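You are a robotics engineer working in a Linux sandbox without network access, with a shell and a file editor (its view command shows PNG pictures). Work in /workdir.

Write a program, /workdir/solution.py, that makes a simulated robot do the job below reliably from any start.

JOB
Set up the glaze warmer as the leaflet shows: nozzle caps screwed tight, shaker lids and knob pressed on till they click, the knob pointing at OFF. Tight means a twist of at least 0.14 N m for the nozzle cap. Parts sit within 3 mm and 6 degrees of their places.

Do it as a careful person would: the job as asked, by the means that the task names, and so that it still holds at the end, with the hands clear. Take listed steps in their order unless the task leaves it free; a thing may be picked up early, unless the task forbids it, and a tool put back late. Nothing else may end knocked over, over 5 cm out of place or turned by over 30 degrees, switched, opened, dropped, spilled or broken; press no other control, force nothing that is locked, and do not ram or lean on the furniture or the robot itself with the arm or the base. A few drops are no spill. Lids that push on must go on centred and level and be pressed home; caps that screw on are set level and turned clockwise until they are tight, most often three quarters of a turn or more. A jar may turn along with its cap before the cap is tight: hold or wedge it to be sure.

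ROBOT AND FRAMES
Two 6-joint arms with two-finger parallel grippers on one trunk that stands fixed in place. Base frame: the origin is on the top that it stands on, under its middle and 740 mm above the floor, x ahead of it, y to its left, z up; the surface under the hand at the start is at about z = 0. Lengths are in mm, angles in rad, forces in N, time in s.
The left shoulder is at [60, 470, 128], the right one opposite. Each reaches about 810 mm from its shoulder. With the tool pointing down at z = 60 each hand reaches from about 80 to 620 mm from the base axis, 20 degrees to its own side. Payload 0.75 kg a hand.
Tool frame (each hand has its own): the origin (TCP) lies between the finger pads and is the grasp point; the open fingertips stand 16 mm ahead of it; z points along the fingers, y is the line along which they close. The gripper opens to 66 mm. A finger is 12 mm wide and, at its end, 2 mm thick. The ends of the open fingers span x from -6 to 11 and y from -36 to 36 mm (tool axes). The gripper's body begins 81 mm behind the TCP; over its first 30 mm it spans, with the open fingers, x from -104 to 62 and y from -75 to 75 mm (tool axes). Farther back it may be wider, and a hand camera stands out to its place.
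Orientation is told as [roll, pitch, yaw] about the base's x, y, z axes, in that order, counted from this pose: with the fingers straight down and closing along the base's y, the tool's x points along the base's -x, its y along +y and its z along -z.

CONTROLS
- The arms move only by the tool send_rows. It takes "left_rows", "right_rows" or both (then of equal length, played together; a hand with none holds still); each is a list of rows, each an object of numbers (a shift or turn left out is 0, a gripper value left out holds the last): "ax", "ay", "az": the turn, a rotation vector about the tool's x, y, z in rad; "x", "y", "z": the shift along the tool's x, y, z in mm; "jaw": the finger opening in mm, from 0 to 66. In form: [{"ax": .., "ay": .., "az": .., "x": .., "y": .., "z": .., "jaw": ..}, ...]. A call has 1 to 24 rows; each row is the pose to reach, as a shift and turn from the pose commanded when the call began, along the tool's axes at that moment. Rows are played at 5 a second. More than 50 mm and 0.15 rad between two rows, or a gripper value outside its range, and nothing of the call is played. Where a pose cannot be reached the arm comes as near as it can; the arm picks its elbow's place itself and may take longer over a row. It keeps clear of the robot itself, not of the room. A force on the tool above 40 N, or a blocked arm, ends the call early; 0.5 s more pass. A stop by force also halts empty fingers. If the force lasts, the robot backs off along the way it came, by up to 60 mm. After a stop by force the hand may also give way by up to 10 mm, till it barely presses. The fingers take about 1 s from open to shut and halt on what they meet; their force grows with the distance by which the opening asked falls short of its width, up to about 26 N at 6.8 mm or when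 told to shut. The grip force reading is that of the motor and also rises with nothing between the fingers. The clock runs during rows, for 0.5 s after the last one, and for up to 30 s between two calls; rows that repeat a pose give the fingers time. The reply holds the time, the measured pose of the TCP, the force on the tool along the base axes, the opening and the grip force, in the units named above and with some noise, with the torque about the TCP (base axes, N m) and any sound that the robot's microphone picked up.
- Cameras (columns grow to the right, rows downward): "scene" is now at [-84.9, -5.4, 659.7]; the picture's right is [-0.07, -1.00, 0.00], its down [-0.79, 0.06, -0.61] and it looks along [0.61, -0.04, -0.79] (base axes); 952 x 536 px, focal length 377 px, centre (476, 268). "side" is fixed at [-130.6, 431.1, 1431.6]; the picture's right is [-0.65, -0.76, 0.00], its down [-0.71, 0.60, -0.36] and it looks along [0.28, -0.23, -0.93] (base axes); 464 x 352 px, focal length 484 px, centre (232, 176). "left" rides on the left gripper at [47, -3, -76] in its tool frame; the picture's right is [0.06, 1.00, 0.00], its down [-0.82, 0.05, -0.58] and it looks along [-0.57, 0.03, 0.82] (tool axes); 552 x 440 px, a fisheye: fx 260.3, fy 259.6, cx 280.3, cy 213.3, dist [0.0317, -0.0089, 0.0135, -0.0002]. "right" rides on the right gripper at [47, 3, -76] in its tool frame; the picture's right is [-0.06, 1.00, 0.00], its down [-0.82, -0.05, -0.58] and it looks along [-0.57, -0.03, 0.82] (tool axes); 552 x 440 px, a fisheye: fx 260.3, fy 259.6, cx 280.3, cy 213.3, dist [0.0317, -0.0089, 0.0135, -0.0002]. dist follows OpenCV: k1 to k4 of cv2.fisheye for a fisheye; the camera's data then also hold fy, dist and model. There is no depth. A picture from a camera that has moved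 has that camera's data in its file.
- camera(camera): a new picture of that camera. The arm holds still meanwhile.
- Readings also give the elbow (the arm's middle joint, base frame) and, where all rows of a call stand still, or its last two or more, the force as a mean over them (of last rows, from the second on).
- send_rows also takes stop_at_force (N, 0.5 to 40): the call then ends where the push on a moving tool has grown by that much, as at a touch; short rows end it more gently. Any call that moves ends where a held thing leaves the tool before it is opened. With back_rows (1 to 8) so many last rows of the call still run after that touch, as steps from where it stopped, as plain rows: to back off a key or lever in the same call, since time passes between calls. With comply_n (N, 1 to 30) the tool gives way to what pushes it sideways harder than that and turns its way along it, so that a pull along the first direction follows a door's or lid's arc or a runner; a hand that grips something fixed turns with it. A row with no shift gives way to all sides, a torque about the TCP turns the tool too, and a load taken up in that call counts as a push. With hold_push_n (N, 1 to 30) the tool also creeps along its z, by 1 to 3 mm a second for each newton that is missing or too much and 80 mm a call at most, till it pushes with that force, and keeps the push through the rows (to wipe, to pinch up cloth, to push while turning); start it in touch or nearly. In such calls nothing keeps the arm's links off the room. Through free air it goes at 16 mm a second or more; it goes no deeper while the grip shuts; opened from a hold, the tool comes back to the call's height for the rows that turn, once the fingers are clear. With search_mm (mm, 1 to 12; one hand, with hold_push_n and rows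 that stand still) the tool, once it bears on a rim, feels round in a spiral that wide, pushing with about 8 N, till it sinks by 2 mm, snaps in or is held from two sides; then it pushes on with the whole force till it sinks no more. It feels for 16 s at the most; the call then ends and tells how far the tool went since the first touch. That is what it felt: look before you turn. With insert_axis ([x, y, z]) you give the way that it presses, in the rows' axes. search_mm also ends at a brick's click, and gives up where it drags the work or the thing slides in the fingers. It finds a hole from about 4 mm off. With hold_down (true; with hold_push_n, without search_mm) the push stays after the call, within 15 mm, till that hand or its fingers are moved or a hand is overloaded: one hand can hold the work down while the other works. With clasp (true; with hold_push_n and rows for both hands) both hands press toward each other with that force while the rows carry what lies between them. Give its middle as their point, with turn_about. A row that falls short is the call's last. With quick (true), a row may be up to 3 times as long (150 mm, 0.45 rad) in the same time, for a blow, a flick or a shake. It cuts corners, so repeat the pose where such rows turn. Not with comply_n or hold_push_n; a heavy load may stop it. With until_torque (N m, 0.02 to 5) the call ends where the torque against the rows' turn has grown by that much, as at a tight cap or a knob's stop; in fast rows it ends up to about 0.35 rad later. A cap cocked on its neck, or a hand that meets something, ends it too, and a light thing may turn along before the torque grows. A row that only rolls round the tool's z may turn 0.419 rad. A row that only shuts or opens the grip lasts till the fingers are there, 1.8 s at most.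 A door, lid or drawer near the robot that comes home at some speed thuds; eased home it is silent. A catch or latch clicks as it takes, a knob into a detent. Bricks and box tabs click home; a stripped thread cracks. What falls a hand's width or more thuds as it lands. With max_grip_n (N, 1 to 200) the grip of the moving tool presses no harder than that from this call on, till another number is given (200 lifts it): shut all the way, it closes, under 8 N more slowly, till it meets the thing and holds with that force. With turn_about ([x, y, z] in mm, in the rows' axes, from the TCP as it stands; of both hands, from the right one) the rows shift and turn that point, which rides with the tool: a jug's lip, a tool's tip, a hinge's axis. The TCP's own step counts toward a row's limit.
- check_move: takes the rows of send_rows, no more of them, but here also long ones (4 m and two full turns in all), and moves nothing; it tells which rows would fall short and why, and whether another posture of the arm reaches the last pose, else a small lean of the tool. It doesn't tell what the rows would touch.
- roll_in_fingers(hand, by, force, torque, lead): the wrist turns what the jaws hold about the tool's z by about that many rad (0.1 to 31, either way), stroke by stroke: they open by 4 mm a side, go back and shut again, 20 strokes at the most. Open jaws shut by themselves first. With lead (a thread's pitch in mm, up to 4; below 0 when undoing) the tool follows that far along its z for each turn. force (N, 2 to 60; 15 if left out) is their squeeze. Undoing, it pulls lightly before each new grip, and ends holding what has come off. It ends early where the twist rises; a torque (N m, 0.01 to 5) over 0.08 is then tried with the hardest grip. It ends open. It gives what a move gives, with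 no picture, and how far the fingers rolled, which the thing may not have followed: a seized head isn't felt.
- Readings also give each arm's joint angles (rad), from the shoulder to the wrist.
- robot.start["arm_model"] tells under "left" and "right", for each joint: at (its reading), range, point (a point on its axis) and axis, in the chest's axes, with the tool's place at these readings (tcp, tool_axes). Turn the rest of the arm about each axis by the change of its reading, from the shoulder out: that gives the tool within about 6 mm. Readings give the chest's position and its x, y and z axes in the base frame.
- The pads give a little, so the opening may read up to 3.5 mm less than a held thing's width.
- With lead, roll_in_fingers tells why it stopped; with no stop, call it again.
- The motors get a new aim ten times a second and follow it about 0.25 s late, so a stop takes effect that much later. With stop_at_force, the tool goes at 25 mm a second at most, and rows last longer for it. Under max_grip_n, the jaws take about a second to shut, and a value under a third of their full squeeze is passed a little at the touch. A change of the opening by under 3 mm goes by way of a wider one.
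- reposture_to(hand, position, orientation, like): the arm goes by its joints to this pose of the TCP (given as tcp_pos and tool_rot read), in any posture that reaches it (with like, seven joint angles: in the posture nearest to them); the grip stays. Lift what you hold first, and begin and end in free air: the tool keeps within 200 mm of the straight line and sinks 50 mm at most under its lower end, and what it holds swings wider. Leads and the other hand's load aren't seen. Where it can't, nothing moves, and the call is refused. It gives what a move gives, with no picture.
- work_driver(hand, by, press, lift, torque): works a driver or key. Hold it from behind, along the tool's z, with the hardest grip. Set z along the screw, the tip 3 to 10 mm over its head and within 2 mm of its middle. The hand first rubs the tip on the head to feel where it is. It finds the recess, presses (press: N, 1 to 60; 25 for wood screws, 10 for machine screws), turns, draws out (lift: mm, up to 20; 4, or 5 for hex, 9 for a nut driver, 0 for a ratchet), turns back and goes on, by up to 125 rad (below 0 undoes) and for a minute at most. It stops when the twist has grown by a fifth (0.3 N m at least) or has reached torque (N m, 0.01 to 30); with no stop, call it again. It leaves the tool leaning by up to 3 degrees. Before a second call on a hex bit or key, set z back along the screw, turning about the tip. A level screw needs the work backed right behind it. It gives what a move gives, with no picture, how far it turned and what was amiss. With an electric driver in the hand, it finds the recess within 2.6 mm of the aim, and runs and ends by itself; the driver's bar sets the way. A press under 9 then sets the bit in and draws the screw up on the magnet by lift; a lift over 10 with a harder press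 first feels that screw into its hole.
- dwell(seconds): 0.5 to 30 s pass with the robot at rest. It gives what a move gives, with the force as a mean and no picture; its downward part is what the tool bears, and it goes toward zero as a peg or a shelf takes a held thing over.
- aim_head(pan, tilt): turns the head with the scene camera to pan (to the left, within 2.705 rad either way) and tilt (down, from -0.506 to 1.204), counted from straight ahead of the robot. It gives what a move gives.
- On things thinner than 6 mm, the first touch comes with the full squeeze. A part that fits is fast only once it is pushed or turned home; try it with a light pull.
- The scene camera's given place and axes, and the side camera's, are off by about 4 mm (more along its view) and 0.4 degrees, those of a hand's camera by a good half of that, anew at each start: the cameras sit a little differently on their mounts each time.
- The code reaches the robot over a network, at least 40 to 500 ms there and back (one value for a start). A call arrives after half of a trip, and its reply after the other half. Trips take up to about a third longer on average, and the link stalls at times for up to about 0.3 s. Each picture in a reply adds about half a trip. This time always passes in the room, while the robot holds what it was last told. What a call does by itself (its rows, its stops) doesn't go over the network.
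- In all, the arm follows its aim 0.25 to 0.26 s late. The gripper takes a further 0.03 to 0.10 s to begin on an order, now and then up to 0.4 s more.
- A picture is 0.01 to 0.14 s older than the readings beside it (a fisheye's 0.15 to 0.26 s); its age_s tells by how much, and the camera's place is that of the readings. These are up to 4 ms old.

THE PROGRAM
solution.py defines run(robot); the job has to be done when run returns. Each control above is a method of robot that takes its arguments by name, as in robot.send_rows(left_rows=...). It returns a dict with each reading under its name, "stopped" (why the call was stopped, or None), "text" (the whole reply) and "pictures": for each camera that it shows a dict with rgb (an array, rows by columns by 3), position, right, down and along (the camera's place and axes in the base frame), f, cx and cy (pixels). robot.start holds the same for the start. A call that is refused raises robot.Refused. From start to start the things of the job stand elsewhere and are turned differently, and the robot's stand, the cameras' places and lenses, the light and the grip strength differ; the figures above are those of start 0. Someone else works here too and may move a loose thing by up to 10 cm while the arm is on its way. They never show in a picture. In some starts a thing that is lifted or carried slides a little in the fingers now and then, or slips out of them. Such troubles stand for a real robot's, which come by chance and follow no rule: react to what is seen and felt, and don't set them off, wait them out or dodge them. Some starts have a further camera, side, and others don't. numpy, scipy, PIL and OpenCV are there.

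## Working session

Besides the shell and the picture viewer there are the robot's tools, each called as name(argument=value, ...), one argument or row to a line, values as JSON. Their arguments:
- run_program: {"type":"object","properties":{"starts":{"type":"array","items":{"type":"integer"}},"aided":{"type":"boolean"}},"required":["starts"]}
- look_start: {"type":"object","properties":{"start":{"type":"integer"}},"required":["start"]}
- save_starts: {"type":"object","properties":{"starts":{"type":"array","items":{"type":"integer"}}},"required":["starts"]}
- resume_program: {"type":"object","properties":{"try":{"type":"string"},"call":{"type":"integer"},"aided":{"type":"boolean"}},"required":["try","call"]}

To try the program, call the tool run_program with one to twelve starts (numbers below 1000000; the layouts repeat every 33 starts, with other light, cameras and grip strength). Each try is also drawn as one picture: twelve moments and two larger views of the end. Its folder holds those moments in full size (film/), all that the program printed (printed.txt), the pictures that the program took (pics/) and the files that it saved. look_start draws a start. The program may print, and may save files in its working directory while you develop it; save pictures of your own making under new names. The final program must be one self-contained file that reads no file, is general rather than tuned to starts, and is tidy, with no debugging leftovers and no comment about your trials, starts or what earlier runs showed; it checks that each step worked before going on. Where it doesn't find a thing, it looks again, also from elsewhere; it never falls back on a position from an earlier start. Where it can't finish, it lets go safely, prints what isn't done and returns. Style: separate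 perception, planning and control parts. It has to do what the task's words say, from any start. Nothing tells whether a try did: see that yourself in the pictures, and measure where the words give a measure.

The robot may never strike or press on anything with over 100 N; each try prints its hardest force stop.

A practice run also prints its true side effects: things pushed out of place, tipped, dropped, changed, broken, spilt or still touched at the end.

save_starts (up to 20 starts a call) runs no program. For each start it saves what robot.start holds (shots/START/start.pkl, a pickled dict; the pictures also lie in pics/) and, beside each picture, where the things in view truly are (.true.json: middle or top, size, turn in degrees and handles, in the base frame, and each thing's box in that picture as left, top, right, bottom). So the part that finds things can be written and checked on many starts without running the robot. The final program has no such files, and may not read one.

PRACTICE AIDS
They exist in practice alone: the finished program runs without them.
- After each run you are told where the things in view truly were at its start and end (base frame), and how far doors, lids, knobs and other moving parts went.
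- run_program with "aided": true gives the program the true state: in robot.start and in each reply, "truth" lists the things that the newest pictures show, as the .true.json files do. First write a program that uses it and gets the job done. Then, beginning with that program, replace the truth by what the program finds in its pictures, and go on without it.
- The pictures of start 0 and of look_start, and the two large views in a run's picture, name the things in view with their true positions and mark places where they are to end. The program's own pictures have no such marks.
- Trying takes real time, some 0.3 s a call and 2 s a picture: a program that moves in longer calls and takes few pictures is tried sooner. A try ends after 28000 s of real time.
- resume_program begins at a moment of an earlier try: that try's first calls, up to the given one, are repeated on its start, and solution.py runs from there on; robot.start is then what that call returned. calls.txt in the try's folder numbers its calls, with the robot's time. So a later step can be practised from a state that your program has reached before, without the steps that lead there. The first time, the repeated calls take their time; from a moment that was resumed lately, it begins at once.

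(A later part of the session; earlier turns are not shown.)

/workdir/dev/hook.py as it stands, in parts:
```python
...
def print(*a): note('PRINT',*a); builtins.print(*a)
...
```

```bash
cd /workdir && cat src/b_models.py
```

```text
DOWN = np.diag([-1.0, 1.0, -1.0])
PINCH = np.array([3.7, 0.0, 11.0])
TOWARD_CAMERA = unit([43, 0, -87])
FULL_GAP, EMPTY_GAP = 66.0, 1.5
FISHEYE_CIRCLE = 280
GRIPPER_ROW = 405
EDGE_SLOPE = 0.05


@dataclass(eq=False)
class Grip:
    """A way to hold a part: the tool's pose in the part's frame, the width held, a penalty, and the breadth
    of the flat `face` under each pad.  Fingers that come at such a face askew need `spare` width."""
    pose: np.ndarray
    width: float
    cost: float = 0.0
    face: float = 0.0
    spare: float = 0.0


def grips(point, width, headings, tilts, cost=0.0):
    """Grips that pinch a part at `point`, from above and leaning to either side (degrees)."""
    rotations = [turn(Z * angle * DEG) @ turn(Y * tilt * DEG) @ DOWN
                 for angle in headings for tilt in sorted({*tilts, *np.negative(tilts)})]
    return [Grip(pose(rotation, point - rotation @ PINCH), width, cost) for rotation in rotations]


def side_on(choices, penalty, blind=20 * DEG):
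    """The grips, with a penalty on those in which the hand's camera sees the part end-on."""
    return [replace(grip, cost=grip.cost + penalty * (grip.pose[2, :3] @ TOWARD_CAMERA > np.cos(blind))) for grip in choices]


@dataclass(eq=False)
class Kind:
    """A sort of thing.  Its frame has the origin under its middle and z up as it is mounted."""
    name: str
    solids: list
    colour: int
    bounds: list                    # rounded boxes that enclose it: x0, x1, y0, y1, z0, z1, corner radius
    folds: int = 1                  # how many turns about z leave it as it is; ROUND for all
    rests: tuple = ((0, 0),)        # how it can lie on a level top: tilt and spin in degrees
    grips: list = field(default_factory=list)
    squat: bool = False             # whether it falls back onto its foot when let go at a slant
    flat_topped: bool = False       # whether it can stand on its head

    def __post_init__(self):
        self.bounds = np.array(self.bounds, float)
        self.rests = [turn(Y * tilt * DEG) @ turn(Z * spin * DEG) for tilt, spin in self.rests]
        self.spins = np.array([pose(turn(Z * 2 * np.pi * k / self.folds)) for k in range(self.folds)])
        corners = np.vstack([solid.corners for solid in self.solids])
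        self.centre = (corners.min(0) + corners.max(0)) / 2
        self.radius = length(corners - self.centre).max()
        self.shell = corners[ConvexHull(corners).vertices]
        edges = np.vstack([solid.points for solid in self.solids])
        self.outside = np.r_[farthest_apart(self.shell, 32), farthest_apart(edges, 72)]


def nearest_spin(kind, place, like):
    """Among the poses that leave a thing just as `place` does, the one nearest to `like`."""
    relative = place[:3, :3].T @ like[:3, :3]
    spin = np.arctan2(relative[1, 0] - relative[0, 1], relative[0, 0] + relative[1, 1])
    return place @ pose(about(2, spin if kind.folds == ROUND else spin - wrapped(spin, 2 * np.pi / kind.folds)))


ROUND = 24
LEANS = (0, 15, 30, 45, 60, 75, 90, 110, 130)

INSERT = Kind(
    "water insert",
    [lathe([(0, 0, PAN), (4, 0, PAN, 107.5, 34), *arc(3, 59.6, 1, 0, 180, PAN, 107.5, 34), (0, 4, PAN, 107.5, 34),
            (0, 4, PAN)], steps=2, pitch=4.1),
     *[lathe([(1.5, 59.6, PAN, 15.9, 0), *arc(0, 84.5, 1.5, 0, 90, PAN, 15.9, 0)], (0, y, 0), 2) for y in (-36.2, 36.2)]],
    PAN, [(-111.5, 111.5, -38, 38, 0, 52, 0), (-111.5, 111.5, 35.5, 38, 0, 61, 0), (-111.5, 111.5, -38, -35.5, 0, 61, 0),
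          (-111.5, -109, -38, 38, 0, 61, 0), (109, 111.5, -38, 38, 0, 61, 0), (-17.5, 17.5, 34.5, 38, 0, 86, 0),
          (-17.5, 17.5, -38, -34.5, 0, 86, 0)], folds=2,
    grips=grips((0, 36.2, 72), 4, (0, 180), (0, 12, 24)))

WELLS = (-74.8, -15, 44.9)
PLATE = Kind(
    "well plate",
    [blocks([(1, -107.4, 107.4, -33.2, 33.2, 0, 3.8), (0, 85.7, 91.7, -3, 3, 0, 3.8)]
            + [(0, x - 21.7, x + 21.7, -21.7, 21.7, 0, 3.8) for x in WELLS]
            + [(1, x - 2.5, x + 2.5, -17.5, 17.5, 0, 22) for x in (-45, 15)], BLACK, 4.1)],
    BLACK, [(-108, 108, -34, 34, 0, 4, 0), (-48, -42, -18, 18, 0, 22, 0), (12, 18, -18, 18, 0, 22, 0)],
    grips=grips((15, 0, 14), 5, (90, 270), (0, 12, 24)) + grips((-45, 0, 14), 5, (90, 270), (0, 12, 24), 2))


def bottle(name, colour):
    profile = [(0, 0, colour), (9.6, 0, colour, 11.4, 11.4), (9.6, 83.5, WHITE, 11.4, 11.4), (9.6, 92, WHITE, 11.4, 11.4),
               (11, 99, WHITE, 8.2, 8.2), (15, 103, WHITE), (15.8, 106, WHITE), (11.9, 106, WHITE),
               *arc(10.6, 116.7, 1.3, 0, 180, WHITE), (9.3, 114.6, colour), (0, 114.6, colour)]
    choices = side_on(grips((0, 0, 84), 42, (0,), LEANS[:3]) + grips((0, 0, 68), 42, (0,), LEANS[2:]), 2)
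    for height, tilts, cost in ((42, LEANS[4:], 0), (25, LEANS[4:], 4), (11, LEANS[6:], 8)):
        choices += grips((0, 0, height), 42, (0,), tilts, cost)
    return Kind(f"{name} bottle", [lathe(profile, steps=5)], colour,
                [(-21, 21, -21, 21, 0, 102, 9), (-13, 13, -13, 13, 0, 118, 13)], folds=4, rests=((0, 0), (90, 0)),
                grips=[replace(grip, face=18) for grip in choices], flat_topped=True)


def shaker(name, colour):
    profile = [(0, 0, colour), (19.95, 0, colour), (19.95, 44.5, WHITE), (19.95, 51.7, WHITE), (17.9, 51.7, WHITE),
               *arc(16.9, 59, 1, 0, 180, WHITE), (15.9, 54, colour), (0, 54, colour)]
    end_to_end = [Grip(turned_about(grip.pose, np.pi / 2 * X, 30 * Z), grip.width, 16, face=36)
                  for grip in grips(30 * Z, 60, (0, 180), (0,))]
    return Kind(f"{name} shaker", [lathe(profile)], colour, [(-20, 20, -20, 20, 0, 60, 20)], folds=ROUND,
                rests=((0, 0), (90, 0)), grips=side_on(grips((0, 0, 36), 40, (0,), LEANS), 2) + end_to_end, flat_topped=True)


BOTTLES = [bottle("chocolate", BROWN), bottle("strawberry", PINK), bottle("pandan", GREEN)]
SHAKERS = [shaker("red", RED), shaker("yellow", YELLOW), shaker("blue", BLUE)]
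SHAKER_MOUTH = 60 * Z

CAP_GRIP = (0, 0, 10), 32.6
CAP = Kind(
    "nozzle cap",
    [lathe([(r, z, WHITE) for r, z in
            ((0, 14), (13.5, 14), (13.5, 0), (16.2, 0), (15.9, 15.8), (6, 16.1), (2, 42), (0, 42))])],
    WHITE, [(-16.5, 16.5, -16.5, 16.5, 0, 17, 16.5), (-5, 5, -5, 5, 0, 42, 5)], folds=ROUND,
    rests=((0, 0), (90, 0), (117, 0)), grips=grips(*CAP_GRIP, (0,), LEANS + (7,)), squat=True)

LID = Kind(
    "shaker lid",
    [lathe([(r, z, STEEL) for r, z in ((0, 0), (21.5, 0), (21.5, 13.1), (16.5, 16), (0, 16))], steps=8)],
    STEEL, [(-21.5, 21.5, -21.5, 21.5, 0, 16, 21.5)], folds=ROUND,
    grips=grips((0, 0, 8), 43, (0,), LEANS[:4]), squat=True)
# The lid's top has one hole in the middle and two rings of holes round it.
LID_TOP, HOLE_PITCH = 16.0, 6.0

THERMOMETER = Kind(
    "thermometer",
    [lathe([(r, z, STEEL) for r, z in
            ((0, 0), (1.2, 0), (2.4, 12), (2.4, 42), (7, 42), (7, 66.5), (16.2, 66.5), (16.2, 77), (0, 77))], steps=6)],
    STEEL, [(-16.5, 16.5, -16.5, 16.5, 66, 77, 16.5), (-7, 7, -7, 7, 42, 66, 7), (-3, 3, -3, 3, 0, 42, 3)],
    folds=ROUND, rests=((77.3, 0),), grips=side_on(grips((0, 0, 71.5), 33, (0,), LEANS + (38,)), 6, 35 * DEG)
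    + grips((0, 0, 52), 14, (0,), LEANS[3:], 12) + grips((0, 0, 34), 5, (0,), LEANS[4:], 18), flat_topped=True)

KNOB = Kind(
    "heat knob",
    [lathe([(0, 0, BLACK), (16, 0, BLACK), (16, 5.2, BLACK), (0, 5.2, BLACK)]),
     hull([(x, y, z) for x, y in ((-15.2, -6), (-15.2, 6), (9.2, -6), (9.2, 6), (18.4, 0)) for z in (5.2, 21)], BLACK),
     patch(1.5, 16, -1.7, 1.7, 21.2, WHITE)],
    BLACK, [(-16, 16, -16, 16, 0, 6, 16), (-15, 19, -6.5, 6.5, 0, 21, 3)], rests=((0, 0), (121, 90), (121, -90)),
    grips=grips((0, 0, 15), 12.4, (0, 180), LEANS[:6])
    + grips((0.5, 0, 6), 33.5, (55, 72, 90, 108, 125, -55, -72, -90, -108, -125), LEANS[4:] + (150,), 2),
    squat=True)

PRESSED = (LID, KNOB)

BOARD_TOP, DECK_TOP, WARMER_TOP = 12.0, 44.0, 92.0
RINGS = [(-53.2, y, DECK_TOP) for y in (98.2, 38.2, -21.8)]
RING_PLAY = 1.1
SHAFT = (-44.1, -92, DECK_TOP)

WARMER = Kind(
    "warmer",
    [blocks([(1, -89.6, 89.6, -134, 134, BOARD_TOP, DECK_TOP), (1, -5.2, 89.6, -134, 134, BOARD_TOP, WARMER_TOP - 0.3),
             (0, 3.2, 81, -113.4, 113.4, 34, WARMER_TOP - 0.3)], CREAM, 4),
     *[lathe([(24.6, 0, kind.colour), (24.6, 11, kind.colour), (20.7, 11, kind.colour), (20.7, 0, kind.colour)], place)
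       for place, kind in zip(RINGS, SHAKERS)],
     *[Solid([[(-5.4, y + 15, 80.3), (-5.4, y - 15, 80.3), (-5.4, y - 15, 87.5), (-5.4, y + 15, 87.5)]], kind.colour)
       for y, kind in zip((75, 15, -45), BOTTLES)],
     patch(-85.9, -9.5, -126.5, -57, DECK_TOP + 0.3, BLACK),
     lathe([(7.9, 0, STEEL), (7.9, 1.6, STEEL), (2.4, 1.6, STEEL), (2.4, 12.2, STEEL), (0, 12.2, STEEL)], SHAFT, 4),
     lathe([(10, 0, WOOD, 144.7, 409.6), (10, BOARD_TOP, WOOD, 144.7, 409.6), (0, BOARD_TOP, WOOD)], (50, 0, 0), 3, 7.3),
     lathe([(12, BOARD_TOP, WOOD), (12, 58, WOOD), (3.5, 58, BLACK), (0, 58, BLACK)], (170, -330, 0), 5)],
    CREAM, [(-105, 205, -420, 420, 0, BOARD_TOP, 10), (20, 70, 190, 380, 0, 20, 0), (-90, 90, -135, 135, 0, DECK_TOP, 0),
            (-6, 90, -135, 135, 0, WARMER_TOP, 0), (158, 182, -342, -318, 0, 58, 12), (-47, -41, -95, -89, 0, 56, 3),
            *[(x - 24.5, x + 24.5, y - 24.5, y + 24.5, 0, z + 11, 24.5) for x, y, z in RINGS]])
GROUND_BOXES = 4

LEAFLET = Kind(
    "leaflet", [hull([(x, y, z) for y in (-211, 211) for x, z in ((0, 0), (0, 304), (2, 0), (2, 304))], UNKNOWN, 6.1)],
    UNKNOWN, [(0, 160, -212, 212, 0, 305, 0)])
LEAFLET_POSE = pose(turn(Y * 0.5), (219, 0, 0))

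# The table top, the wall to the left of the warmer and the wall behind it, in the warmer's frame.
TABLE_TOP = patch(-700, 420, -1200, 625, 0, TABLE, 500)
ROOM_BOUNDS = np.array([(-2e3, 2e3, -2e3, 2e3, -500, 0, 0), (-2e3, 2e3, 617, 2e3, 0, 2e3, 0), (415, 2e3, -2e3, 2e3, 0, 2e3, 0)])

# The finger on the tool's +y side, with y counted from its pad, as two convex pieces.
FINGER = [np.array([(8.6, 0, 16.5), (-1.2, 0, 16.5), (8.6, 2.2, 16.5), (-1.2, 2.2, 16.5),
                    (-27.5, 7.3, -55), (-21, 23, -55), (19, 23.3, -34), (19, 5, -34)]),
          np.array([(x, y, z) for y in (6, 25.5) for x, z in ((20, -36), (28, -47), (29, -55), (21, -82), (-17, -82), (-17, -55))])]
FINGER_SOLIDS = [hull(points, BLACK, 6) for points in FINGER]
# Pieces of a finger's silhouette in its hand's camera, each with the finger on its right.
FINGER_LINES = np.array([[(14.7, 14.8, -13.4), (9.4, 3.9, 12.6)], [(6.2, 0, 16.6), (1.2, 0, 16.6)],
                         [(-3.3, 0.6, 10.8), (-25, 6.6, -48.2)]])
# Boxes round the rest of the gripper in the tool's frame: rail, camera, bracket and motor.
GRIPPER_BOXES = [(-32, 32, -75, 75, -125, -81), (33, 62, -17, 17, -110, -66), (-104, -30, -30, 30, -150, -88),
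                 (-40, 40, -42, 42, -215, -120)]
# Upright cylinders round the arms' feet and the head's mast: x, y, radius and height.
ROBOT_POSTS = [(60, 470, 110, 22), (60, -470, 110, 22), (60, 470, 75, 160), (60, -470, 75, 160),
               (-80, 470, 95, 75), (-80, -470, 95, 75), (0, 0, 52, 45), (-10, 0, 28, 140), (-40, 0, 30, 280)]
MAST = (-45, 0, 45, 720)
# Balls (x, y, z and radius, each also mirrored in y) by which the robot keeps a gripper off its own arm's
# foot: on a finger, with y counted from its pad, on the gripper's body, and round the waist's axis.
FINGER_BALLS = np.array([(3, 1, 1, 9), (-21, 20, -36, 3), (19, 19, -43, 6), (1, 2, -31, 17)])
BODY_BALLS = np.array([(-2, 51, -88, 27), (-49, 14, -101, 20), (50, 0, -80, 12)])
FOOT_BALLS = np.array([(-12, 60, 64, 54), (63, 29, 61, 51), (48, 46, 59, 53), (-33, 46, 56, 64)])


class Chain:
    """The kinematics of one arm: waist, shoulder, elbow, forearm roll, wrist pitch and wrist roll."""
    UPPER, CRANK, FORE, HAND = 305.85, 0.19595, 300.0, 199.74
    LOW = np.array([-2.9, -1.7, 0.45, -2.6, 0.25, -2.94])
    HIGH = np.array([2.9, 1.2, 2.9, 2.6, 2.16, 2.94])

    def __init__(self, shoulder):
        self.shoulder = np.asarray(shoulder, float)
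        self.sense = -np.sign(self.shoulder[1])

    def links(self, joints):
        """The tool's pose, the joints' axes, and a point on each axis."""
        waist, shoulder, elbow, roll, pitch, wrist = np.moveaxis(joints, -1, 0)
        base = about(2, self.sense * waist)
        forearm = base @ about(1, shoulder + elbow) @ about(2, self.sense * roll)
        tool = forearm @ about(1, pitch) @ about(2, self.sense * wrist)
        middle = self.shoulder + self.UPPER * (base @ about(1, shoulder + self.CRANK))[..., 2]
        end = middle + self.FORE * forearm[..., 2]
        axes = [self.sense * base[..., 2], base[..., 1], base[..., 1],
                self.sense * forearm[..., 2], forearm[..., 1], self.sense * tool[..., 2]]
        start = np.broadcast_to(self.shoulder, end.shape)
        return pose(tool, end + self.HAND * tool[..., 2]), np.stack(axes, -2), np.stack([start, start, middle, end, end, end], -2)

    def forward(self, joints):
        return self.links(joints)[0]

    def jacobian(self, joints, point=None):
        """The twist about `point` (or the tool's origin) per radian of each joint."""
        tool, axes, places = self.links(joints)
        return np.c_[axes, cross(axes, (tool[:3, 3] if point is None else point) - places)].T

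    def solve(self, tools):
        """Joint angles for tool poses.  Out of reach, the elbow's angle falls below its range."""
        reach = tools[..., :3, 3] - self.HAND * tools[..., :3, 2] - self.shoulder
        span = length(reach)
        waist = np.arctan2(reach[..., 1], reach[..., 0])
        bend = np.arccos(np.clip((span ** 2 - self.UPPER ** 2 - self.FORE ** 2) / (2 * self.UPPER * self.FORE), -1, 1))
        lean = np.arccos(reach[..., 2] / span) - np.arctan2(self.FORE * np.sin(bend), self.UPPER + self.FORE * np.cos(bend))
        rest = np.swapaxes(about(2, waist) @ about(1, lean + bend), -1, -2) @ tools[..., :3, :3]
        beyond = np.maximum(span - self.UPPER - self.FORE, 0) / 100
        return np.stack([self.sense * waist, lean - self.CRANK, bend + self.CRANK - beyond,
                         self.sense * np.arctan2(rest[..., 1, 2], rest[..., 0, 2]),
                         np.arccos(np.clip(rest[..., 2, 2], -1, 1)),
                         self.sense * np.arctan2(rest[..., 2, 1], -rest[..., 2, 0])], axis=-1)

    def slack(self, joints):
        """How far the joints are from their nearest limit; negative beyond it."""
        return np.minimum(joints - self.LOW, self.HIGH - joints).min(-1)
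```

```bash
cd /workdir && cat dev/exp.py dev/hook.py dev/make.py; sed -n 1,60p dev/mock.py; ls runs | tail -14; grep -n "route" -r /tmp/*.py dev/*.py | head -20
```

```text
def wanted(seat): return True
_fill=Job.fill
def fill(s,seat):
    k=int(DEV.log[0][2]['right_tcp_pos'][0]*10)%8
    kind={0:THERMOMETER,1:THERMOMETER,2:BOTTLES[1],3:SHAKERS[0]}.get(k)
    if seat.kind is kind and not hasattr(DEV,'flipped'):
        DEV.flipped=1; part=s.find(kind); P=Planner(s.world,part)
        for place,cost in P.spots(14):
            stop=Stop(s.world.lowered(kind,pose(DOWN,place-DOWN@kind.centre)))
            if P.transfer(stop):
                class Fake:
                    tries=0
                    def stop(_): return stop
                print('provoking a headstand',kind.name)
                t=s.fetch(part,Fake()); s.world.astray.add(kind); s.workers[t.hand].set_down(t); part.known=False; break
    return _fill(s,seat)
Job.fill=fill

# ---------------- development hook
import pickle,time,traceback,builtins,os
cv2.setNumThreads(1)
np.set_printoptions(precision=1,suppress=True,linewidth=250,floatmode='fixed')
UN=np.r_[DEG,DEG,DEG,1,1,1]
class DEV: log=[]; snaps=[]; clock=0; t0=time.time(); out=None; truth={}; start=None; n=0; npic=0; wait=0; job=None
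def note(*a):
    if DEV.out: builtins.print(f'{DEV.n} {DEV.clock:.0f}',*a,file=DEV.out,flush=True)
def print(*a): note('PRINT',*a); builtins.print(*a)
class Proxy:
    def __init__(s,r): s.r=r; s.start=r.start; s.Refused=r.Refused
    def __getattr__(s,n):
        def f(**k):
            t=time.time(); r=getattr(s.r,n)(**k); DEV.wait+=time.time()-t; DEV.n+=1; DEV.clock=r.get('clock',DEV.clock); DEV.npic+=bool(r['pictures'])
            DEV.log.append((n,k,{**r,'pictures':{c:{a:b for a,b in d.items() if a!='rgb'} for c,d in r['pictures'].items()}})); DEV.last=r
            extra=[l for l in r['text'].split('\n') if l and not l.startswith(('clock','left_','right_','chest','head pan','taken','left joints allow','right joints allow','stops so far','hardest press','stopped in'))]
            if extra: note('TEXT',n,' | '.join(extra))
            return r
        return f
def true_of(part):
    W=DEV.job.world; c=[t for t in DEV.last.get('truth',[]) if t['name'].split()[-1]==part.kind.name.split()[-1]]
    if not c or DEV.origin is None: return ''
    me=carry(inverse(W.warmer.pose),part.centre); t=min(c,key=lambda t:length(me+DEV.origin-t['centre']))
    return f"{part.kind.name} true {np.subtract(t['centre'],DEV.origin)} tilt {t['tilt']} yaw {t['yaw']} est-true {me+DEV.origin-t['centre']} tilt {tilt_of(part.pose)/DEG:.1f}"
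_look=Eyes.look
def look(s,hand,focus=(),**k):
    p=_look(s,hand,focus,**k); W=s.world
    if hand.load: hand.load.pose=hand.tool@hand.hold
    for x in ([hand.load] if hand.load else focus): note('   pic',DEV.npic,true_of(x))
    DEV.snaps.append(dict(n=DEV.n,npic=DEV.npic,cam=hand.name,pose=p.pose,doubt=p.doubt,joints=hand.joints,gap=hand.gap,hold=hand.hold,seized=hand.seized,mount=hand.mount,warmer=W.warmer.pose,leaflet=W.leaflet.pose,load=W.parts.index(hand.load) if hand.load else None,focus=[W.parts.index(x) for x in focus],parts=[(x.pose,x.known,x.seated,x.doubt) for x in W.parts]))
    return p
Eyes.look=look
def run(robot):
    DEV.out=open('notes.txt','w'); DEV.start=STARTS.get(tuple(robot.start['left_tcp_pos']))
    pl=[t['centre'] for t in robot.start.get('truth',[]) if t['name']=='well plate']; DEV.origin=np.array([pl[0][0]-45,pl[0][1]-285,0]) if pl else None
    DEV.log.append(('start',{},{**robot.start,'pictures':{c:{a:b for a,b in d.items() if a!='rgb'} for c,d in robot.start['pictures'].items()}}))
    try: DEV.job=Job(Proxy(robot)); DEV.job.run()
    except Exception: print(traceback.format_exc()[-900:])
    finally:
        pickle.dump((DEV.log,DEV.snaps),open('log.pkl','wb')); print(f'real {time.time()-DEV.t0:.0f} waiting {DEV.wait:.0f} calls {DEV.n} pics {DEV.npic} clock {DEV.clock}')
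import glob,re,sys,pickle,json,os
s=''.join(open(f).read() for f in sorted(glob.glob('/workdir/src/*.py')))
if sys.argv[1:]:
    if not os.path.exists('/workdir/dev/starts.txt'): open('/workdir/dev/starts.txt','w').write(repr({tuple(pickle.load(open(f'/workdir/shots/{k}/start.pkl','rb'))['left_tcp_pos']):k for k in range(40)}))
    s=s.replace('#D ','')+'\nSTARTS='+open('/workdir/dev/starts.txt').read()+open('/workdir/dev/hook.py').read()+open('/workdir/dev/exp.py').read()
else: s=re.sub(r'(?m)^ *#D .*\n','',s)
open('/workdir/solution.py','w').write(s); compile(s,'solution.py','exec'); print(len(s.split('\n')),'lines')
"""kinematic dry run of the job on cached worlds: python3 dev/mock.py layout.. (V=1 for all notes)"""
import glob,sys,pickle,time,os,traceback
exec(compile(''.join(open(f).read() for f in sorted(glob.glob('/workdir/src/*.py'))).replace('#D ',''),'/workdir/solution.py','exec'))
np.set_printoptions(precision=1,suppress=True,linewidth=250,floatmode='fixed'); UN=np.r_[DEG,DEG,DEG,1,1,1]
class DEV: last=None
def wanted(s): return True
def note(*a):
    if os.environ.get('V') or a[0]=='PLAN' and (os.environ.get('P') or not isinstance(a[3],str) or float(a[4].split()[1])>6) or a[0]==' route' and float(a[2].split()[1])<-3 and os.environ.get('P'): print('%.0f'%R.t,*a)
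class Mock:
    class Refused(Exception): pass
    def __init__(s,start):
        s.start=start; s.W=World(start); s.q={h.name:h.joints for h in s.W.hands}; s.c=dict(s.q); s.gap={'left':66,'right':66}; s.t=0; s.n=0; s.pics=0; s.turn=0; s.F=Friction()
    def reply(s,**k):
        r={'stopped':None,'text':'',**k}; s.n+=1; s.t+=.75
        for h in s.W.hands:
            n=h.name; T=h.chain.forward(s.q[n]); r.update({n+'_tcp_pos':T[:3,3],n+'_tool_rot':Rotation.from_matrix(T[:3,:3]@DOWN).as_euler('xyz'),n+'_joint angles':np.insert(s.q[n],2,0),n+'_finger_gap':s.gap[n],n+'_torque':Z*(.06+.6*max(s.turn-12.3,0)),n+'_force':np.zeros(3)})
        DEV.last=r; return r
    def aim_head(s,**k): return s.reply()
    def reposture_to(s,hand,like,**k): s.c[hand]=np.delete(like,2); return s.reply()
    def send_rows(s,**k):
        for h in s.W.hands:
            n=h.name; rows=k.get(n+'_rows',[]); T=h.chain.forward(s.c[n]); assert len(rows)<=24
            for r in rows:
                s.t+=.2; c=h.chain.solve(T@pose(turn(np.array([r['ax'],r['ay'],r['az']])),(r['x'],r['y'],r['z'])))
                if abs(c-s.c[n]).max()>.45: print('JUMP',c*10,s.c[n]*10)
                load=J.world.hands[n=='right'].load
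                if any(f.name=='binds' for f in traceback.extract_stack()): s.turn+=abs(c-s.c[n])[5]
                s.c[n]=c; s.q[n]=np.clip(s.q[n],c-s.F.lead(c,1),c-s.F.lead(c,-1))
                if 'jaw' in r: s.gap[n]=r['jaw'] or s.width-1
                if any(f.name=='mount' for f in traceback.extract_stack()): s.turn=0
        return s.reply(**({'heard':'snap'} if any(f.name=='press' for f in traceback.extract_stack()) else {}))
_sz=Worker.seize
def seize(s,part,grip,*a,**k): R.width=grip.width; return _sz(s,part,grip,*a,**k)
Worker.seize=seize
def look(s,hand,focus=()):
    R.pics+=1; R.t+=1
    for p in s.world.parts: p.support=.9
    return 1
def overview(s):
    W=s.world
    if not W.warmer.known:
        W.warmer.pose,W.leaflet.pose,ps=cache; W.warmer.known=W.leaflet.known=True
    return 1
def search(s,*a):
    for p,q in zip(s.world.parts,cache[2]):
        if not p.known: p.pose,p.known=q,True
def confirm(s,hand,part): return look(s,hand)
Eyes.look,Eyes.overview,Eyes.search,Eyes.confirm=look,overview,search,confirm
for k in sys.argv[1:]:
    cache=pickle.load(open(f'/workdir/dev/worlds/{k}.pkl','rb')); R=Mock(pickle.load(open(f'/workdir/shots/{k}/start.pkl','rb'))); J=Job(R); t=time.time(); print('==',k); J.run(); print('views',[sum(viewpoint(J.world,h,carry(s.pose,s.kind.centre),170+s.kind.radius/2) is not None for h in J.world.hands) for s in J.seats]); print('sim %.0f calls %d pics %d cpu %.0f'%(R.t,R.n,R.pics,time.time()-t))
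import resource; print('peak MB',resource.getrusage(resource.RUSAGE_SELF).ru_maxrss//1024)
014_start94
014_start97
015_start12
015_start13
015_start19
015_start20
015_start21
015_start22
015_start24
015_start25
015_start30
015_start32
015_start40
015_start43
/tmp/e.py:14:between('g_',"# Shoulder, elbow, forearm roll and wrist pitch for","def route(",'''# Shoulder, elbow, forearm roll and wrist pitch for swinging the arm round: held high, and drawn in.
/tmp/e2.py:20:between('g_','def rising(','def route(','''def rising(hand, joints, slant, plumb):
/tmp/e3.py:3:# route fallback
/tmp/e4.py:3:between('g_','def route(world, hand, goal, opening):','        path = finely(np.array([*up','''def rising(hand, joints, slant):
/tmp/e4.py:14:def route(world, hand, goal, opening):
/tmp/r1.py:14:    path=route(W,h,goal,o); print(' route',None if path is None else (R.all_gaps(path,o).min(1).round(0),h.tool_at(path)[:,2,3].round(0)))
/tmp/r2.py:14:    path=route(W,h,goal,o); print(' route',None if path is None else (R.all_gaps(path,o).min(1).round(0),h.tool_at(path)[:,2,3].round(0)))
/tmp/solution_008.py:1626:# Planning: clearance, grips, stop-overs and routes
/tmp/solution_008.py:1732:def route(world, hand, goal, opening):
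/tmp/solution_008.py:2205:        path = route(self.world, self.hand, joints, max(self.hand.gap, jaw or 0))
/tmp/solution_008.py:2208:        note(' route', self.hand.name, 'gap %.1f' % Room(self.world, self.hand).least_gap(path[len(path)//4:1+3*len(path)//4], self.hand.gap).min(), 'top %.0f' % self.hand.chain.forward(path)[:, 2, 3].max())
/tmp/t1.py:10:room=Room(W,h); print(room.least_gap(np.array([h.joints,goal]),42), route(W,h,goal,42) is None)
dev/mock.py:8:    if os.environ.get('V') or a[0]=='PLAN' and (os.environ.get('P') or not isinstance(a[3],str) or float(a[4].split()[1])>6) or a[0]==' route' and float(a[2].split()[1])<-3 and os.environ.get('P'): print('%.0f'%R.t,*a)
dev/noway.py:3:_r=route
dev/noway.py:4:def route(world,hand,goal,opening):
dev/t.py:14:        h=T.hand; h.joints=within_reach(h,shifted(part.pose@T.grip,18*Z)); h.load=part; h.hold=inverse(T.grip); path,lack=route(W,h,within_reach(h,shifted(T.release,(T.stop.depth+18)*Z)),T.width); h.load=None; h.joints=PARKED.copy()
```

```bash
cd /workdir && python3 - <<'E'
import pickle,numpy as np
log,snaps=pickle.load(open('runs/015_start32/log.pkl','rb'))
last=None
for i,(n,k,r) in enumerate(log):
    for t in r.get('truth',[]):
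        if t['name']=='thermometer':
            v=(tuple(t['centre']),t['tilt'])
            if v!=last: print(i,n,k.get('camera'),v); last=v
E
grep -n "PLAN\|SEATED\|PRINT" runs/015_start32/notes.txt | cut -c1-140 | head -70
```

```text
47:24 42 PLAN water insert left final cost 0.1 lean 0 0 [496.3 409.8  55.1]
91:46 104 SEATED water insert
92:46 104 PLAN well plate left final cost 3.0 lean 0 0 [369.3 315.0  31.8]
220:103 191 SEATED well plate
221:103 191 PLAN thermometer right final cost 16.9 lean 33 60 [455.4 -76.8  21.3]
267:127 262 SEATED thermometer
268:127 262 PLAN chocolate bottle left final cost 0.0 lean 0 0 [236.7 395.7  71.2]
311:148 296 SEATED chocolate bottle
312:148 296 PLAN strawberry bottle left final cost 1.0 lean 0 0 [255.0 214.2  71.1]
359:171 328 SEATED strawberry bottle
360:171 328 PLAN pandan bottle right final cost 4.2 lean 30 30 [463.5  -7.2  71.3]
416:196 369 SEATED pandan bottle
417:196 369 PLAN nozzle cap right [130.0   0.0   0.0] cost 7.2 lean 0 0 [ 412.7 -193.8   33.2]
441:210 392 PLAN nozzle cap left final cost 0.8 lean 0 0 [130.1  -0.1  21.0]
482:229 424 SEATED cap of the chocolate bottle
483:229 424 PLAN cap of the chocolate bottle left final cost 0 lean 0
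646:312 576 SEATED cap of the chocolate bottle
650:313 576 PLAN nozzle cap right final cost 5.6 lean 30 30 [ 422.8 -253.5   33.2]
692:332 607 SEATED cap of the strawberry bottle
693:332 607 PLAN cap of the strawberry bottle left final cost 0 lean 0
869:418 767 SEATED cap of the strawberry bottle
873:419 767 PLAN nozzle cap right final cost 2.4 lean 15 15 [ 404.9 -414.9   21.0]
921:440 800 SEATED cap of the pandan bottle
922:440 800 PLAN cap of the pandan bottle right final cost 0 lean 8
1128:539 974 SEATED cap of the pandan bottle
1133:540 974 PLAN red shaker right final cost 4.2 lean 30 30 [ 180.8 -216.0   30.0]
1179:562 1005 SEATED red shaker
1180:562 1005 PLAN yellow shaker right final cost 1.0 lean 15 15 [ 265.7 -253.5   42.3]
1220:580 1033 SEATED yellow shaker
1221:580 1033 PLAN blue shaker right final cost 0.4 lean 0 0 [ 186.1 -360.8   30.2]
1264:600 1062 SEATED blue shaker
1265:600 1062 PLAN shaker lid right final cost 7.7 lean 30 30 [ 346.1 -174.7   20.1]
1309:620 1095 SEATED lid of the red shaker
1310:620 1095 PLAN shaker lid right final cost 3.9 lean 15 15 [ 345.3 -253.1   20.2]
1349:638 1126 SEATED lid of the yellow shaker
1350:638 1126 PLAN shaker lid right final cost 2.2 lean 0 0 [ 296.3 -411.4    8.3]
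1422:669 1176 PRINT in mount <run_path>.Setback: the shaker lid has slid in the fingers
1423:669 1176 PRINT the shaker lid has slid in the fingers
1424:669 1176 PLAN shaker lid right final cost 1.3 lean 10 15 [271.0   7.8 107.0]
1459:684 1200 SEATED lid of the blue shaker
1460:684 1200 PLAN heat knob right final cost 0.5 lean 0 0 [ 488.9 -136.7   22.5]
1506:704 1230 SEATED heat knob
1513:706 1236 NOT SEATED thermometer
1514:706 1236 PLAN thermometer right final cost 0.9 lean 27 15 [363.5 -64.5  86.5]
1560:728 1274 NOT SEATED thermometer
1561:728 1274 PRINT the thermometer doesn't sit in its place
1567:730 1278 NOT SEATED thermometer
1568:730 1278 PLAN thermometer right final cost 0.3 lean 9 15 [365.4 -63.5  85.5]
1591:742 1295 NOT SEATED thermometer
1592:742 1295 PRINT the thermometer doesn't sit in its place
1598:744 1299 NOT SEATED thermometer
1599:744 1299 PLAN thermometer right final cost 0.7 lean 14 15 [364.2 -60.1  85.3]
1622:756 1317 NOT SEATED thermometer
1623:756 1317 PRINT the thermometer doesn't sit in its place
1629:758 1320 NOT SEATED thermometer
1630:758 1320 PLAN thermometer right final cost 0.4 lean 9 15 [364.9 -63.5  86.4]
1648:766 1336 PRINT in mount <run_path>.Setback: the well plate isn't seen in its place
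1649:766 1336 PRINT the well plate isn't seen in its place
1651:767 1340 PRINT stopped in row 6 (right hand): the held thing left the tool; the commanded pose is now the measured one
1659:772 1349 SEATED well plate
1672:781 1372 PLAN thermometer right [ 296.6 -306.6   13.2] cost 33.8 lean 48 53 [299.1 -36.2  85.2]
1696:797 1435 PLAN thermometer right final cost 4.3 lean 39 38 [ 273.8 -264.4   22.0]
1742:819 1471 SEATED thermometer
1747:821 1479 SEATED cap of the chocolate bottle
1753:823 1481 SEATED cap of the strawberry bottle
1759:825 1485 SEATED cap of the pandan bottle
1768:828 1488 SEATED lid of the red shaker
1774:830 1491 SEATED lid of the yellow shaker
1780:832 1494 SEATED lid of the blue shaker
1783:833 1499 PRINT The glaze warmer is set up.
```

```bash
cd /workdir && python3 - <<'E'
import pickle,numpy as np
log,snaps=pickle.load(open('runs/015_start32/log.pkl','rb'))
last=None
print({t['name'] for t in log[0][2]['truth']})
for i,(n,k,r) in enumerate(log):
    for t in r.get('truth',[]):
        if 'thermometer' in t['name']:
            v=(tuple(t['centre']),t['tilt'])
            if v!=last: print(i,n,k.get('camera'),v); last=v
E
sed -n 221,268p runs/015_start32/notes.txt | cut -c1-200
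```

```text
{'pandan glaze bottle', 'chocolate glaze bottle', 'yellow sugar shaker', 'blue sugar shaker', 'nozzle cap', 'water insert', 'heat knob', 'well plate', 'dial thermometer', 'strawberry glaze bottle', 'red sugar shaker', 'shaker lid'}
0 start None ((457.0, -76.0, 22.0), 77)
111 send_rows None ((458.0, -77.0, 22.0), 78)
112 send_rows None ((367.0, -76.0, 160.0), 90)
113 send_rows None ((370.0, -60.0, 156.0), 2)
115 send_rows None ((368.0, -58.0, 135.0), 2)
117 send_rows None ((366.0, -56.0, 132.0), 2)
118 send_rows None ((367.0, -57.0, 135.0), 2)
119 send_rows None ((366.0, -57.0, 133.0), 2)
120 send_rows None ((367.0, -57.0, 120.0), 2)
122 send_rows None ((367.0, -57.0, 103.0), 2)
123 send_rows None ((367.0, -57.0, 87.0), 2)
124 camera right ((367.0, -56.0, 87.0), 2)
125 send_rows None ((367.0, -56.0, 87.0), 0)
142 send_rows None ((367.0, -58.0, 87.0), 0)
143 send_rows None ((367.0, -57.0, 87.0), 0)
163 send_rows None ((367.0, -58.0, 87.0), 0)
166 send_rows None ((366.0, -58.0, 87.0), 0)
167 send_rows None ((366.0, -57.0, 87.0), 0)
178 send_rows None ((367.0, -57.0, 89.0), 25)
180 send_rows None ((367.0, -59.0, 89.0), 21)
188 send_rows None ((367.0, -58.0, 89.0), 20)
237 send_rows None ((367.0, -59.0, 89.0), 20)
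239 send_rows None ((367.0, -58.0, 89.0), 20)
240 send_rows None ((367.0, -59.0, 89.0), 20)
243 send_rows None ((367.0, -60.0, 89.0), 21)
244 send_rows None ((367.0, -59.0, 89.0), 21)
255 send_rows None ((367.0, -58.0, 89.0), 21)
256 send_rows None ((367.0, -59.0, 89.0), 21)
269 send_rows None ((367.0, -60.0, 89.0), 21)
281 send_rows None ((367.0, -59.0, 89.0), 21)
287 send_rows None ((367.0, -60.0, 89.0), 21)
347 send_rows None ((367.0, -61.0, 89.0), 21)
348 send_rows None ((367.0, -60.0, 89.0), 21)
349 send_rows None ((367.0, -61.0, 89.0), 21)
350 send_rows None ((367.0, -60.0, 89.0), 21)
353 send_rows None ((367.0, -61.0, 89.0), 21)
354 send_rows None ((367.0, -60.0, 89.0), 21)
356 send_rows None ((367.0, -61.0, 89.0), 21)
357 send_rows None ((367.0, -60.0, 89.0), 21)
359 send_rows None ((367.0, -61.0, 89.0), 21)
368 send_rows None ((367.0, -60.0, 89.0), 21)
377 send_rows None ((367.0, -61.0, 89.0), 21)
378 send_rows None ((367.0, -60.0, 89.0), 21)
382 send_rows None ((367.0, -59.0, 89.0), 21)
383 send_rows None ((367.0, -60.0, 89.0), 21)
386 send_rows None ((367.0, -59.0, 89.0), 21)
388 send_rows None ((367.0, -60.0, 89.0), 21)
389 send_rows None ((367.0, -59.0, 89.0), 21)
390 send_rows None ((367.0, -60.0, 89.0), 21)
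401 send_rows None ((367.0, -59.0, 89.0), 21)
408 send_rows None ((367.0, -60.0, 89.0), 21)
414 send_rows None ((367.0, -59.0, 89.0), 21)
417 send_rows None ((367.0, -60.0, 89.0), 21)
471 send_rows None ((367.0, -61.0, 89.0), 21)
475 send_rows None ((367.0, -60.0, 89.0), 21)
477 send_rows None ((367.0, -61.0, 89.0), 21)
500 send_rows None ((366.0, -61.0, 89.0), 21)
505 send_rows None ((367.0, -61.0, 89.0), 21)
519 send_rows None ((366.0, -61.0, 89.0), 21)
525 send_rows None ((367.0, -61.0, 89.0), 21)
526 send_rows None ((366.0, -61.0, 89.0), 21)
528 send_rows None ((367.0, -61.0, 89.0), 21)
537 send_rows None ((366.0, -61.0, 89.0), 21)
538 send_rows None ((367.0, -61.0, 89.0), 21)
714 send_rows None ((367.0, -60.0, 154.0), 4)
716 send_rows None ((364.0, -60.0, 136.0), 0)
718 send_rows None ((365.0, -60.0, 138.0), 0)
719 send_rows None ((366.0, -60.0, 138.0), 0)
720 send_rows None ((365.0, -61.0, 138.0), 0)
721 send_rows None ((365.0, -61.0, 121.0), 0)
723 send_rows None ((365.0, -61.0, 103.0), 0)
724 send_rows None ((365.0, -61.0, 87.0), 0)
725 camera right ((365.0, -61.0, 86.0), 0)
726 send_rows None ((365.0, -61.0, 87.0), 0)
736 send_rows None ((365.0, -61.0, 86.0), 0)
738 send_rows None ((365.0, -60.0, 88.0), 6)
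740 send_rows None ((365.0, -60.0, 87.0), 0)
750 send_rows None ((365.0, -60.0, 86.0), 0)
752 send_rows None ((365.0, -60.0, 87.0), 3)
754 send_rows None ((365.0, -60.0, 87.0), 0)
764 send_rows None ((366.0, -60.0, 86.0), 1)
765 send_rows None ((367.0, -59.0, 158.0), 7)
767 send_rows None ((300.0, -37.0, 86.0), 156)
787 send_rows None ((300.0, -36.0, 86.0), 156)
788 send_rows None ((300.0, -36.0, 86.0), 155)
789 send_rows None ((187.0, -370.0, 316.0), 128)
790 send_rows None ((275.0, -281.0, 39.0), 77)
792 send_rows None ((272.0, -264.0, 30.0), 77)
793 send_rows None ((272.0, -264.0, 25.0), 77)
794 send_rows None ((272.0, -264.0, 22.0), 77)
795 send_rows None ((276.0, -261.0, 22.0), 77)
803 send_rows None ((276.0, -261.0, 22.0), 78)
804 send_rows None ((367.0, -61.0, 151.0), 1)
806 send_rows None ((366.0, -59.0, 134.0), 1)
807 camera right ((366.0, -59.0, 133.0), 1)
808 send_rows None ((364.0, -59.0, 133.0), 0)
809 send_rows None ((365.0, -60.0, 133.0), 0)
810 send_rows None ((367.0, -59.0, 137.0), 0)
811 send_rows None ((367.0, -59.0, 136.0), 0)
812 send_rows None ((367.0, -59.0, 121.0), 0)
814 send_rows None ((367.0, -60.0, 104.0), 0)
815 send_rows None ((367.0, -60.0, 87.0), 1)
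817 send_rows None ((367.0, -60.0, 87.0), 0)
103 191 PLAN thermometer right final cost 16.9 lean 33 60 [455.4 -76.8  21.3]
103 191  route left gap 25.0 top 369
105 220   mv l 26 dq [ -839.4 -1283.1  1002.0  -339.7   -15.8  2221.6] miss [ 0.4  1.9 -0.4  3.9 -1.8 -1.0] lead [ -0.7 -22.3   2.7  -1.7  -3.7   5.1] --+--+ free F12
105 220  route right gap 25.0 top 367
106 225   mv r 22 dq [ 470.9 1033.4 -282.8  576.6 -423.5 2585.8] miss [-1.9 -2.3 -2.1 -3.7 -5.4 -4.9] lead [  3.1  -4.7 -11.6   8.5   0.3   6.8] ++-+-+ free F12
107 225    look r [ 0.7 -0.5 -0.1  0.4 -1.7  2.7] sd [0.1 0.1 0.1 0.2 0.2 0.1] warm0.79 ther0.84 nozz0.82 pand0.96 nozz0.93 shak0.89 well0.86 shak0.93 
107 225    pic 34 thermometer true [ 132.0 -106.0   22.0] tilt 77 yaw -26.0 est-true [-0.8  0.9 -0.6] tilt 77.7
108 227   mv r 6 dq [  82.1   72.1   73.3   26.0 -158.5   15.1] miss [ 0.0 -0.4 -0.1  4.0 -1.3  1.5] lead [ 2.8 -5.0 -0.6  3.8 -0.7  4.0] ++++-+ free F6
109 227    look r [-0.1 -0.2 -0.1  0.1  0.7  0.3] sd [0.1 0.1 0.1 0.2 0.2 0.1] warm0.84 ther0.81 nozz0.85 shak0.88 well0.86 shak0.81 yellnan 
109 227    pic 35 thermometer true [ 132.0 -106.0   22.0] tilt 77 yaw -26.0 est-true [-0.3  0.4 -0.4] tilt 77.7
109 227   steer [-0.0  0.1  0.2 -0.3 -1.7 -1.0]
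110 229   mv r 4 dq [-2.6 -0.2  4.0 -0.0  1.3 -6.5] miss [ -3.6   0.3  -3.0   6.3   1.3 -11.2] lead [-1.1 -5.4  2.4 -1.2 -2.4  5.5] -+++-- free F7
110 229   steer [-0.5  0.2 -0.2 -1.5 -0.0 -1.4]
111 230  gap 31.2 33.0 0.0
111 230  route right gap 15.5 top 192
113 246   mv r 39 dq [   33.5   -49.5  -238.7   392.9   497.9 -4315.5] miss [ 1.4  1.4 -0.8 -7.2  0.9  3.0] lead [  1.7  -6.5 -10.9  10.4   2.6  -5.6] ++-++- free F21
114 246    load 0.78 [ 0.7  1.9 -0.1  2.1 -0.6 -2.2] 0.79 [ 0.3  3.6 -0.3  2.9 -0.6 -2.8]
114 246    look r [ 1.4 -0.3 -0.2  1.6 -3.1  2.9] sd [0.0 0.1 0.1 0.2 0.2 0.3] warm0.94 well0.85 stra0.88 choc0.80 
114 246    pic 36 thermometer true [ 45.0 -90.0 156.0] tilt 2 yaw -109.0 est-true [-0.5 -0.4 -0.1] tilt 2.0
114 246   steer [  0.1   2.0   0.6  -4.8   3.7 -21.3]
115 249   mv r 5 dq [  4.2  38.7  20.5  17.7  -8.4 -31.1] miss [-3.2 -1.4 -1.6 -4.8  3.0 -1.9] lead [-0.6 -4.9  2.4  4.3 -4.8 -3.4] -++--- free F5
116 249    load 0.80 [ 0.6  1.4 -0.1  1.7 -0.6 -1.8] 0.79 [ 0.7  3.0 -0.1  2.6 -0.7 -2.6]
116 249    look r [ 0.2  0.1 -0.0 -0.1  1.1 -0.2] sd [0.0 0.0 0.0 0.1 0.1 0.2] warm0.89 well0.78 pand0.89 stra0.88 choc0.78 
116 249    pic 37 thermometer true [ 43.0 -88.0 135.0] tilt 2 yaw -108.0 est-true [-0.8  0.8  0.3] tilt 0.5
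116 249   steer [-0.5 -0.2 -0.0 -1.4  0.5 -0.8]
117 251   mv r 5 dq [ 5.4 -3.4  3.6 -7.2 -5.9  5.4] miss [ 2.4  2.1  0.9 -0.6 -2.1 -0.1] lead [-4.5 -7.3  0.6  3.5 -1.8 -4.0] -++--- free F7
117 251   steer [ 0.1 -0.1 -0.0  0.7 -0.8  1.4]
118 253   mv r 5 dq [-2.4 -2.1 -0.9  0.6  2.1  0.1] miss [-0.8 -0.4 -3.9 -2.0 -0.7  4.5] lead [-2.4 -5.9  5.1  5.0 -2.3 -8.6] -++--- free F5
118 253   steer [ 0.1  0.1  0.2 -1.2  0.2 -0.8]
119 254   mv r 4 dq [ 0.8  0.4  3.9  2.0  0.7 -4.5] miss [-0.6 -0.4  4.8  1.2 -1.6 -5.2] lead [-2.3 -5.3 -2.8  2.4 -0.6 -0.5] -++--- free F7
119 254   steer [-0.1 -0.0 -0.0  0.2  0.1  0.9]
119 254   aimed [-0.1 -0.0 -0.0  0.2  0.1  0.9]
120 255   mv r 4 dq [ -0.2  12.1  26.3  -2.9 -20.3 -32.4] miss [-0.7 -1.1 -3.2 -0.4  1.2  1.9] lead [-1.3 -5.0  4.2  3.6 -3.3 -6.1] 0++0-- touch F6
121 255    load 0.79 [ 0.6  1.8 -0.1  2.1 -0.6 -2.3] 0.78 [ 0.9  3.3 -0.1  2.9 -0.7 -2.8]
121 255    look r [-0.1  0.0 -0.1 -0.2  0.1 -0.3] sd [0.0 0.0 0.0 0.1 0.1 0.1] warm0.91 well0.77 pand0.91 stra0.87 choc0.78 
121 255    pic 38 thermometer true [ 42.0 -87.0 120.0] tilt 2 yaw -108.0 est-true [-0.8  0.3  0.1] tilt 0.5
121 255  PECK thermometer 0 -8.1 -8.0
122 257   mv r 4 dq [ -0.1  18.2  30.7   1.7 -24.2 -41.3] miss [ 0.6  1.9 -6.9 -1.9  4.3 -0.4] lead [-1.8 -8.2  7.9  9.7 -6.4 -3.7] 0++0-- touch F6
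123 259   mv r 4 dq [ -0.6  19.4  32.4   4.6 -27.3 -39.1] miss [-1.3 -1.0 -5.7 -1.2  3.3 -0.5] lead [-1.3 -5.4  6.7  9.0 -5.3 -3.6] 0+++-- touch F7
124 259    load 0.83 [ 0.2  1.5 -0.0  1.8 -0.3 -1.8] 0.80 [ 0.3  2.7 -0.0  2.4 -0.4 -2.3]
124 259    look r [-0.1 -0.2 -0.0 -0.3 -0.5 -0.1] sd [0.0 0.0 0.0 0.1 0.1 0.1] warm0.84 well0.86 pand0.87 stranan chocnan 
124 259    pic 39 thermometer true [ 42.0 -86.0  87.0] tilt 2 yaw -108.0 est-true [-1.5  0.1 -0.7] tilt 0.2
126 262   mv r 5 dq [ -86.7   15.7 -119.0  -21.9  123.7   42.7] miss [ 0.8  4.9 -8.2  1.2  5.3  3.6] lead [ -3.4 -11.5  -3.6   2.0  -1.9   0.0] -+--++ free F21
127 262    look r [-0.3 -0.2  0.1 -0.1  0.9  0.0] sd [0.0 0.0 0.0 0.1 0.1 0.1] warm0.74 ther0.86 pand0.88 well0.85 stra0.92 chocnan 
127 262    pic 40 thermometer true [ 42.0 -86.0  87.0] tilt 0 yaw -108.0 est-true [-1.3  1.3 -0.2] tilt 0.2
127 262  confirm thermometer 0.86 0.89 [-0.2  0.0 -0.5  0.7  0.5  0.5] [-0.4 -0.2  0.0  2.0 -0.8  0.9]
127 262 SEATED thermometer
127 262 PLAN chocolate bottle left final cost 0.0 lean 0 0 [236.7 395.7  71.2]
```

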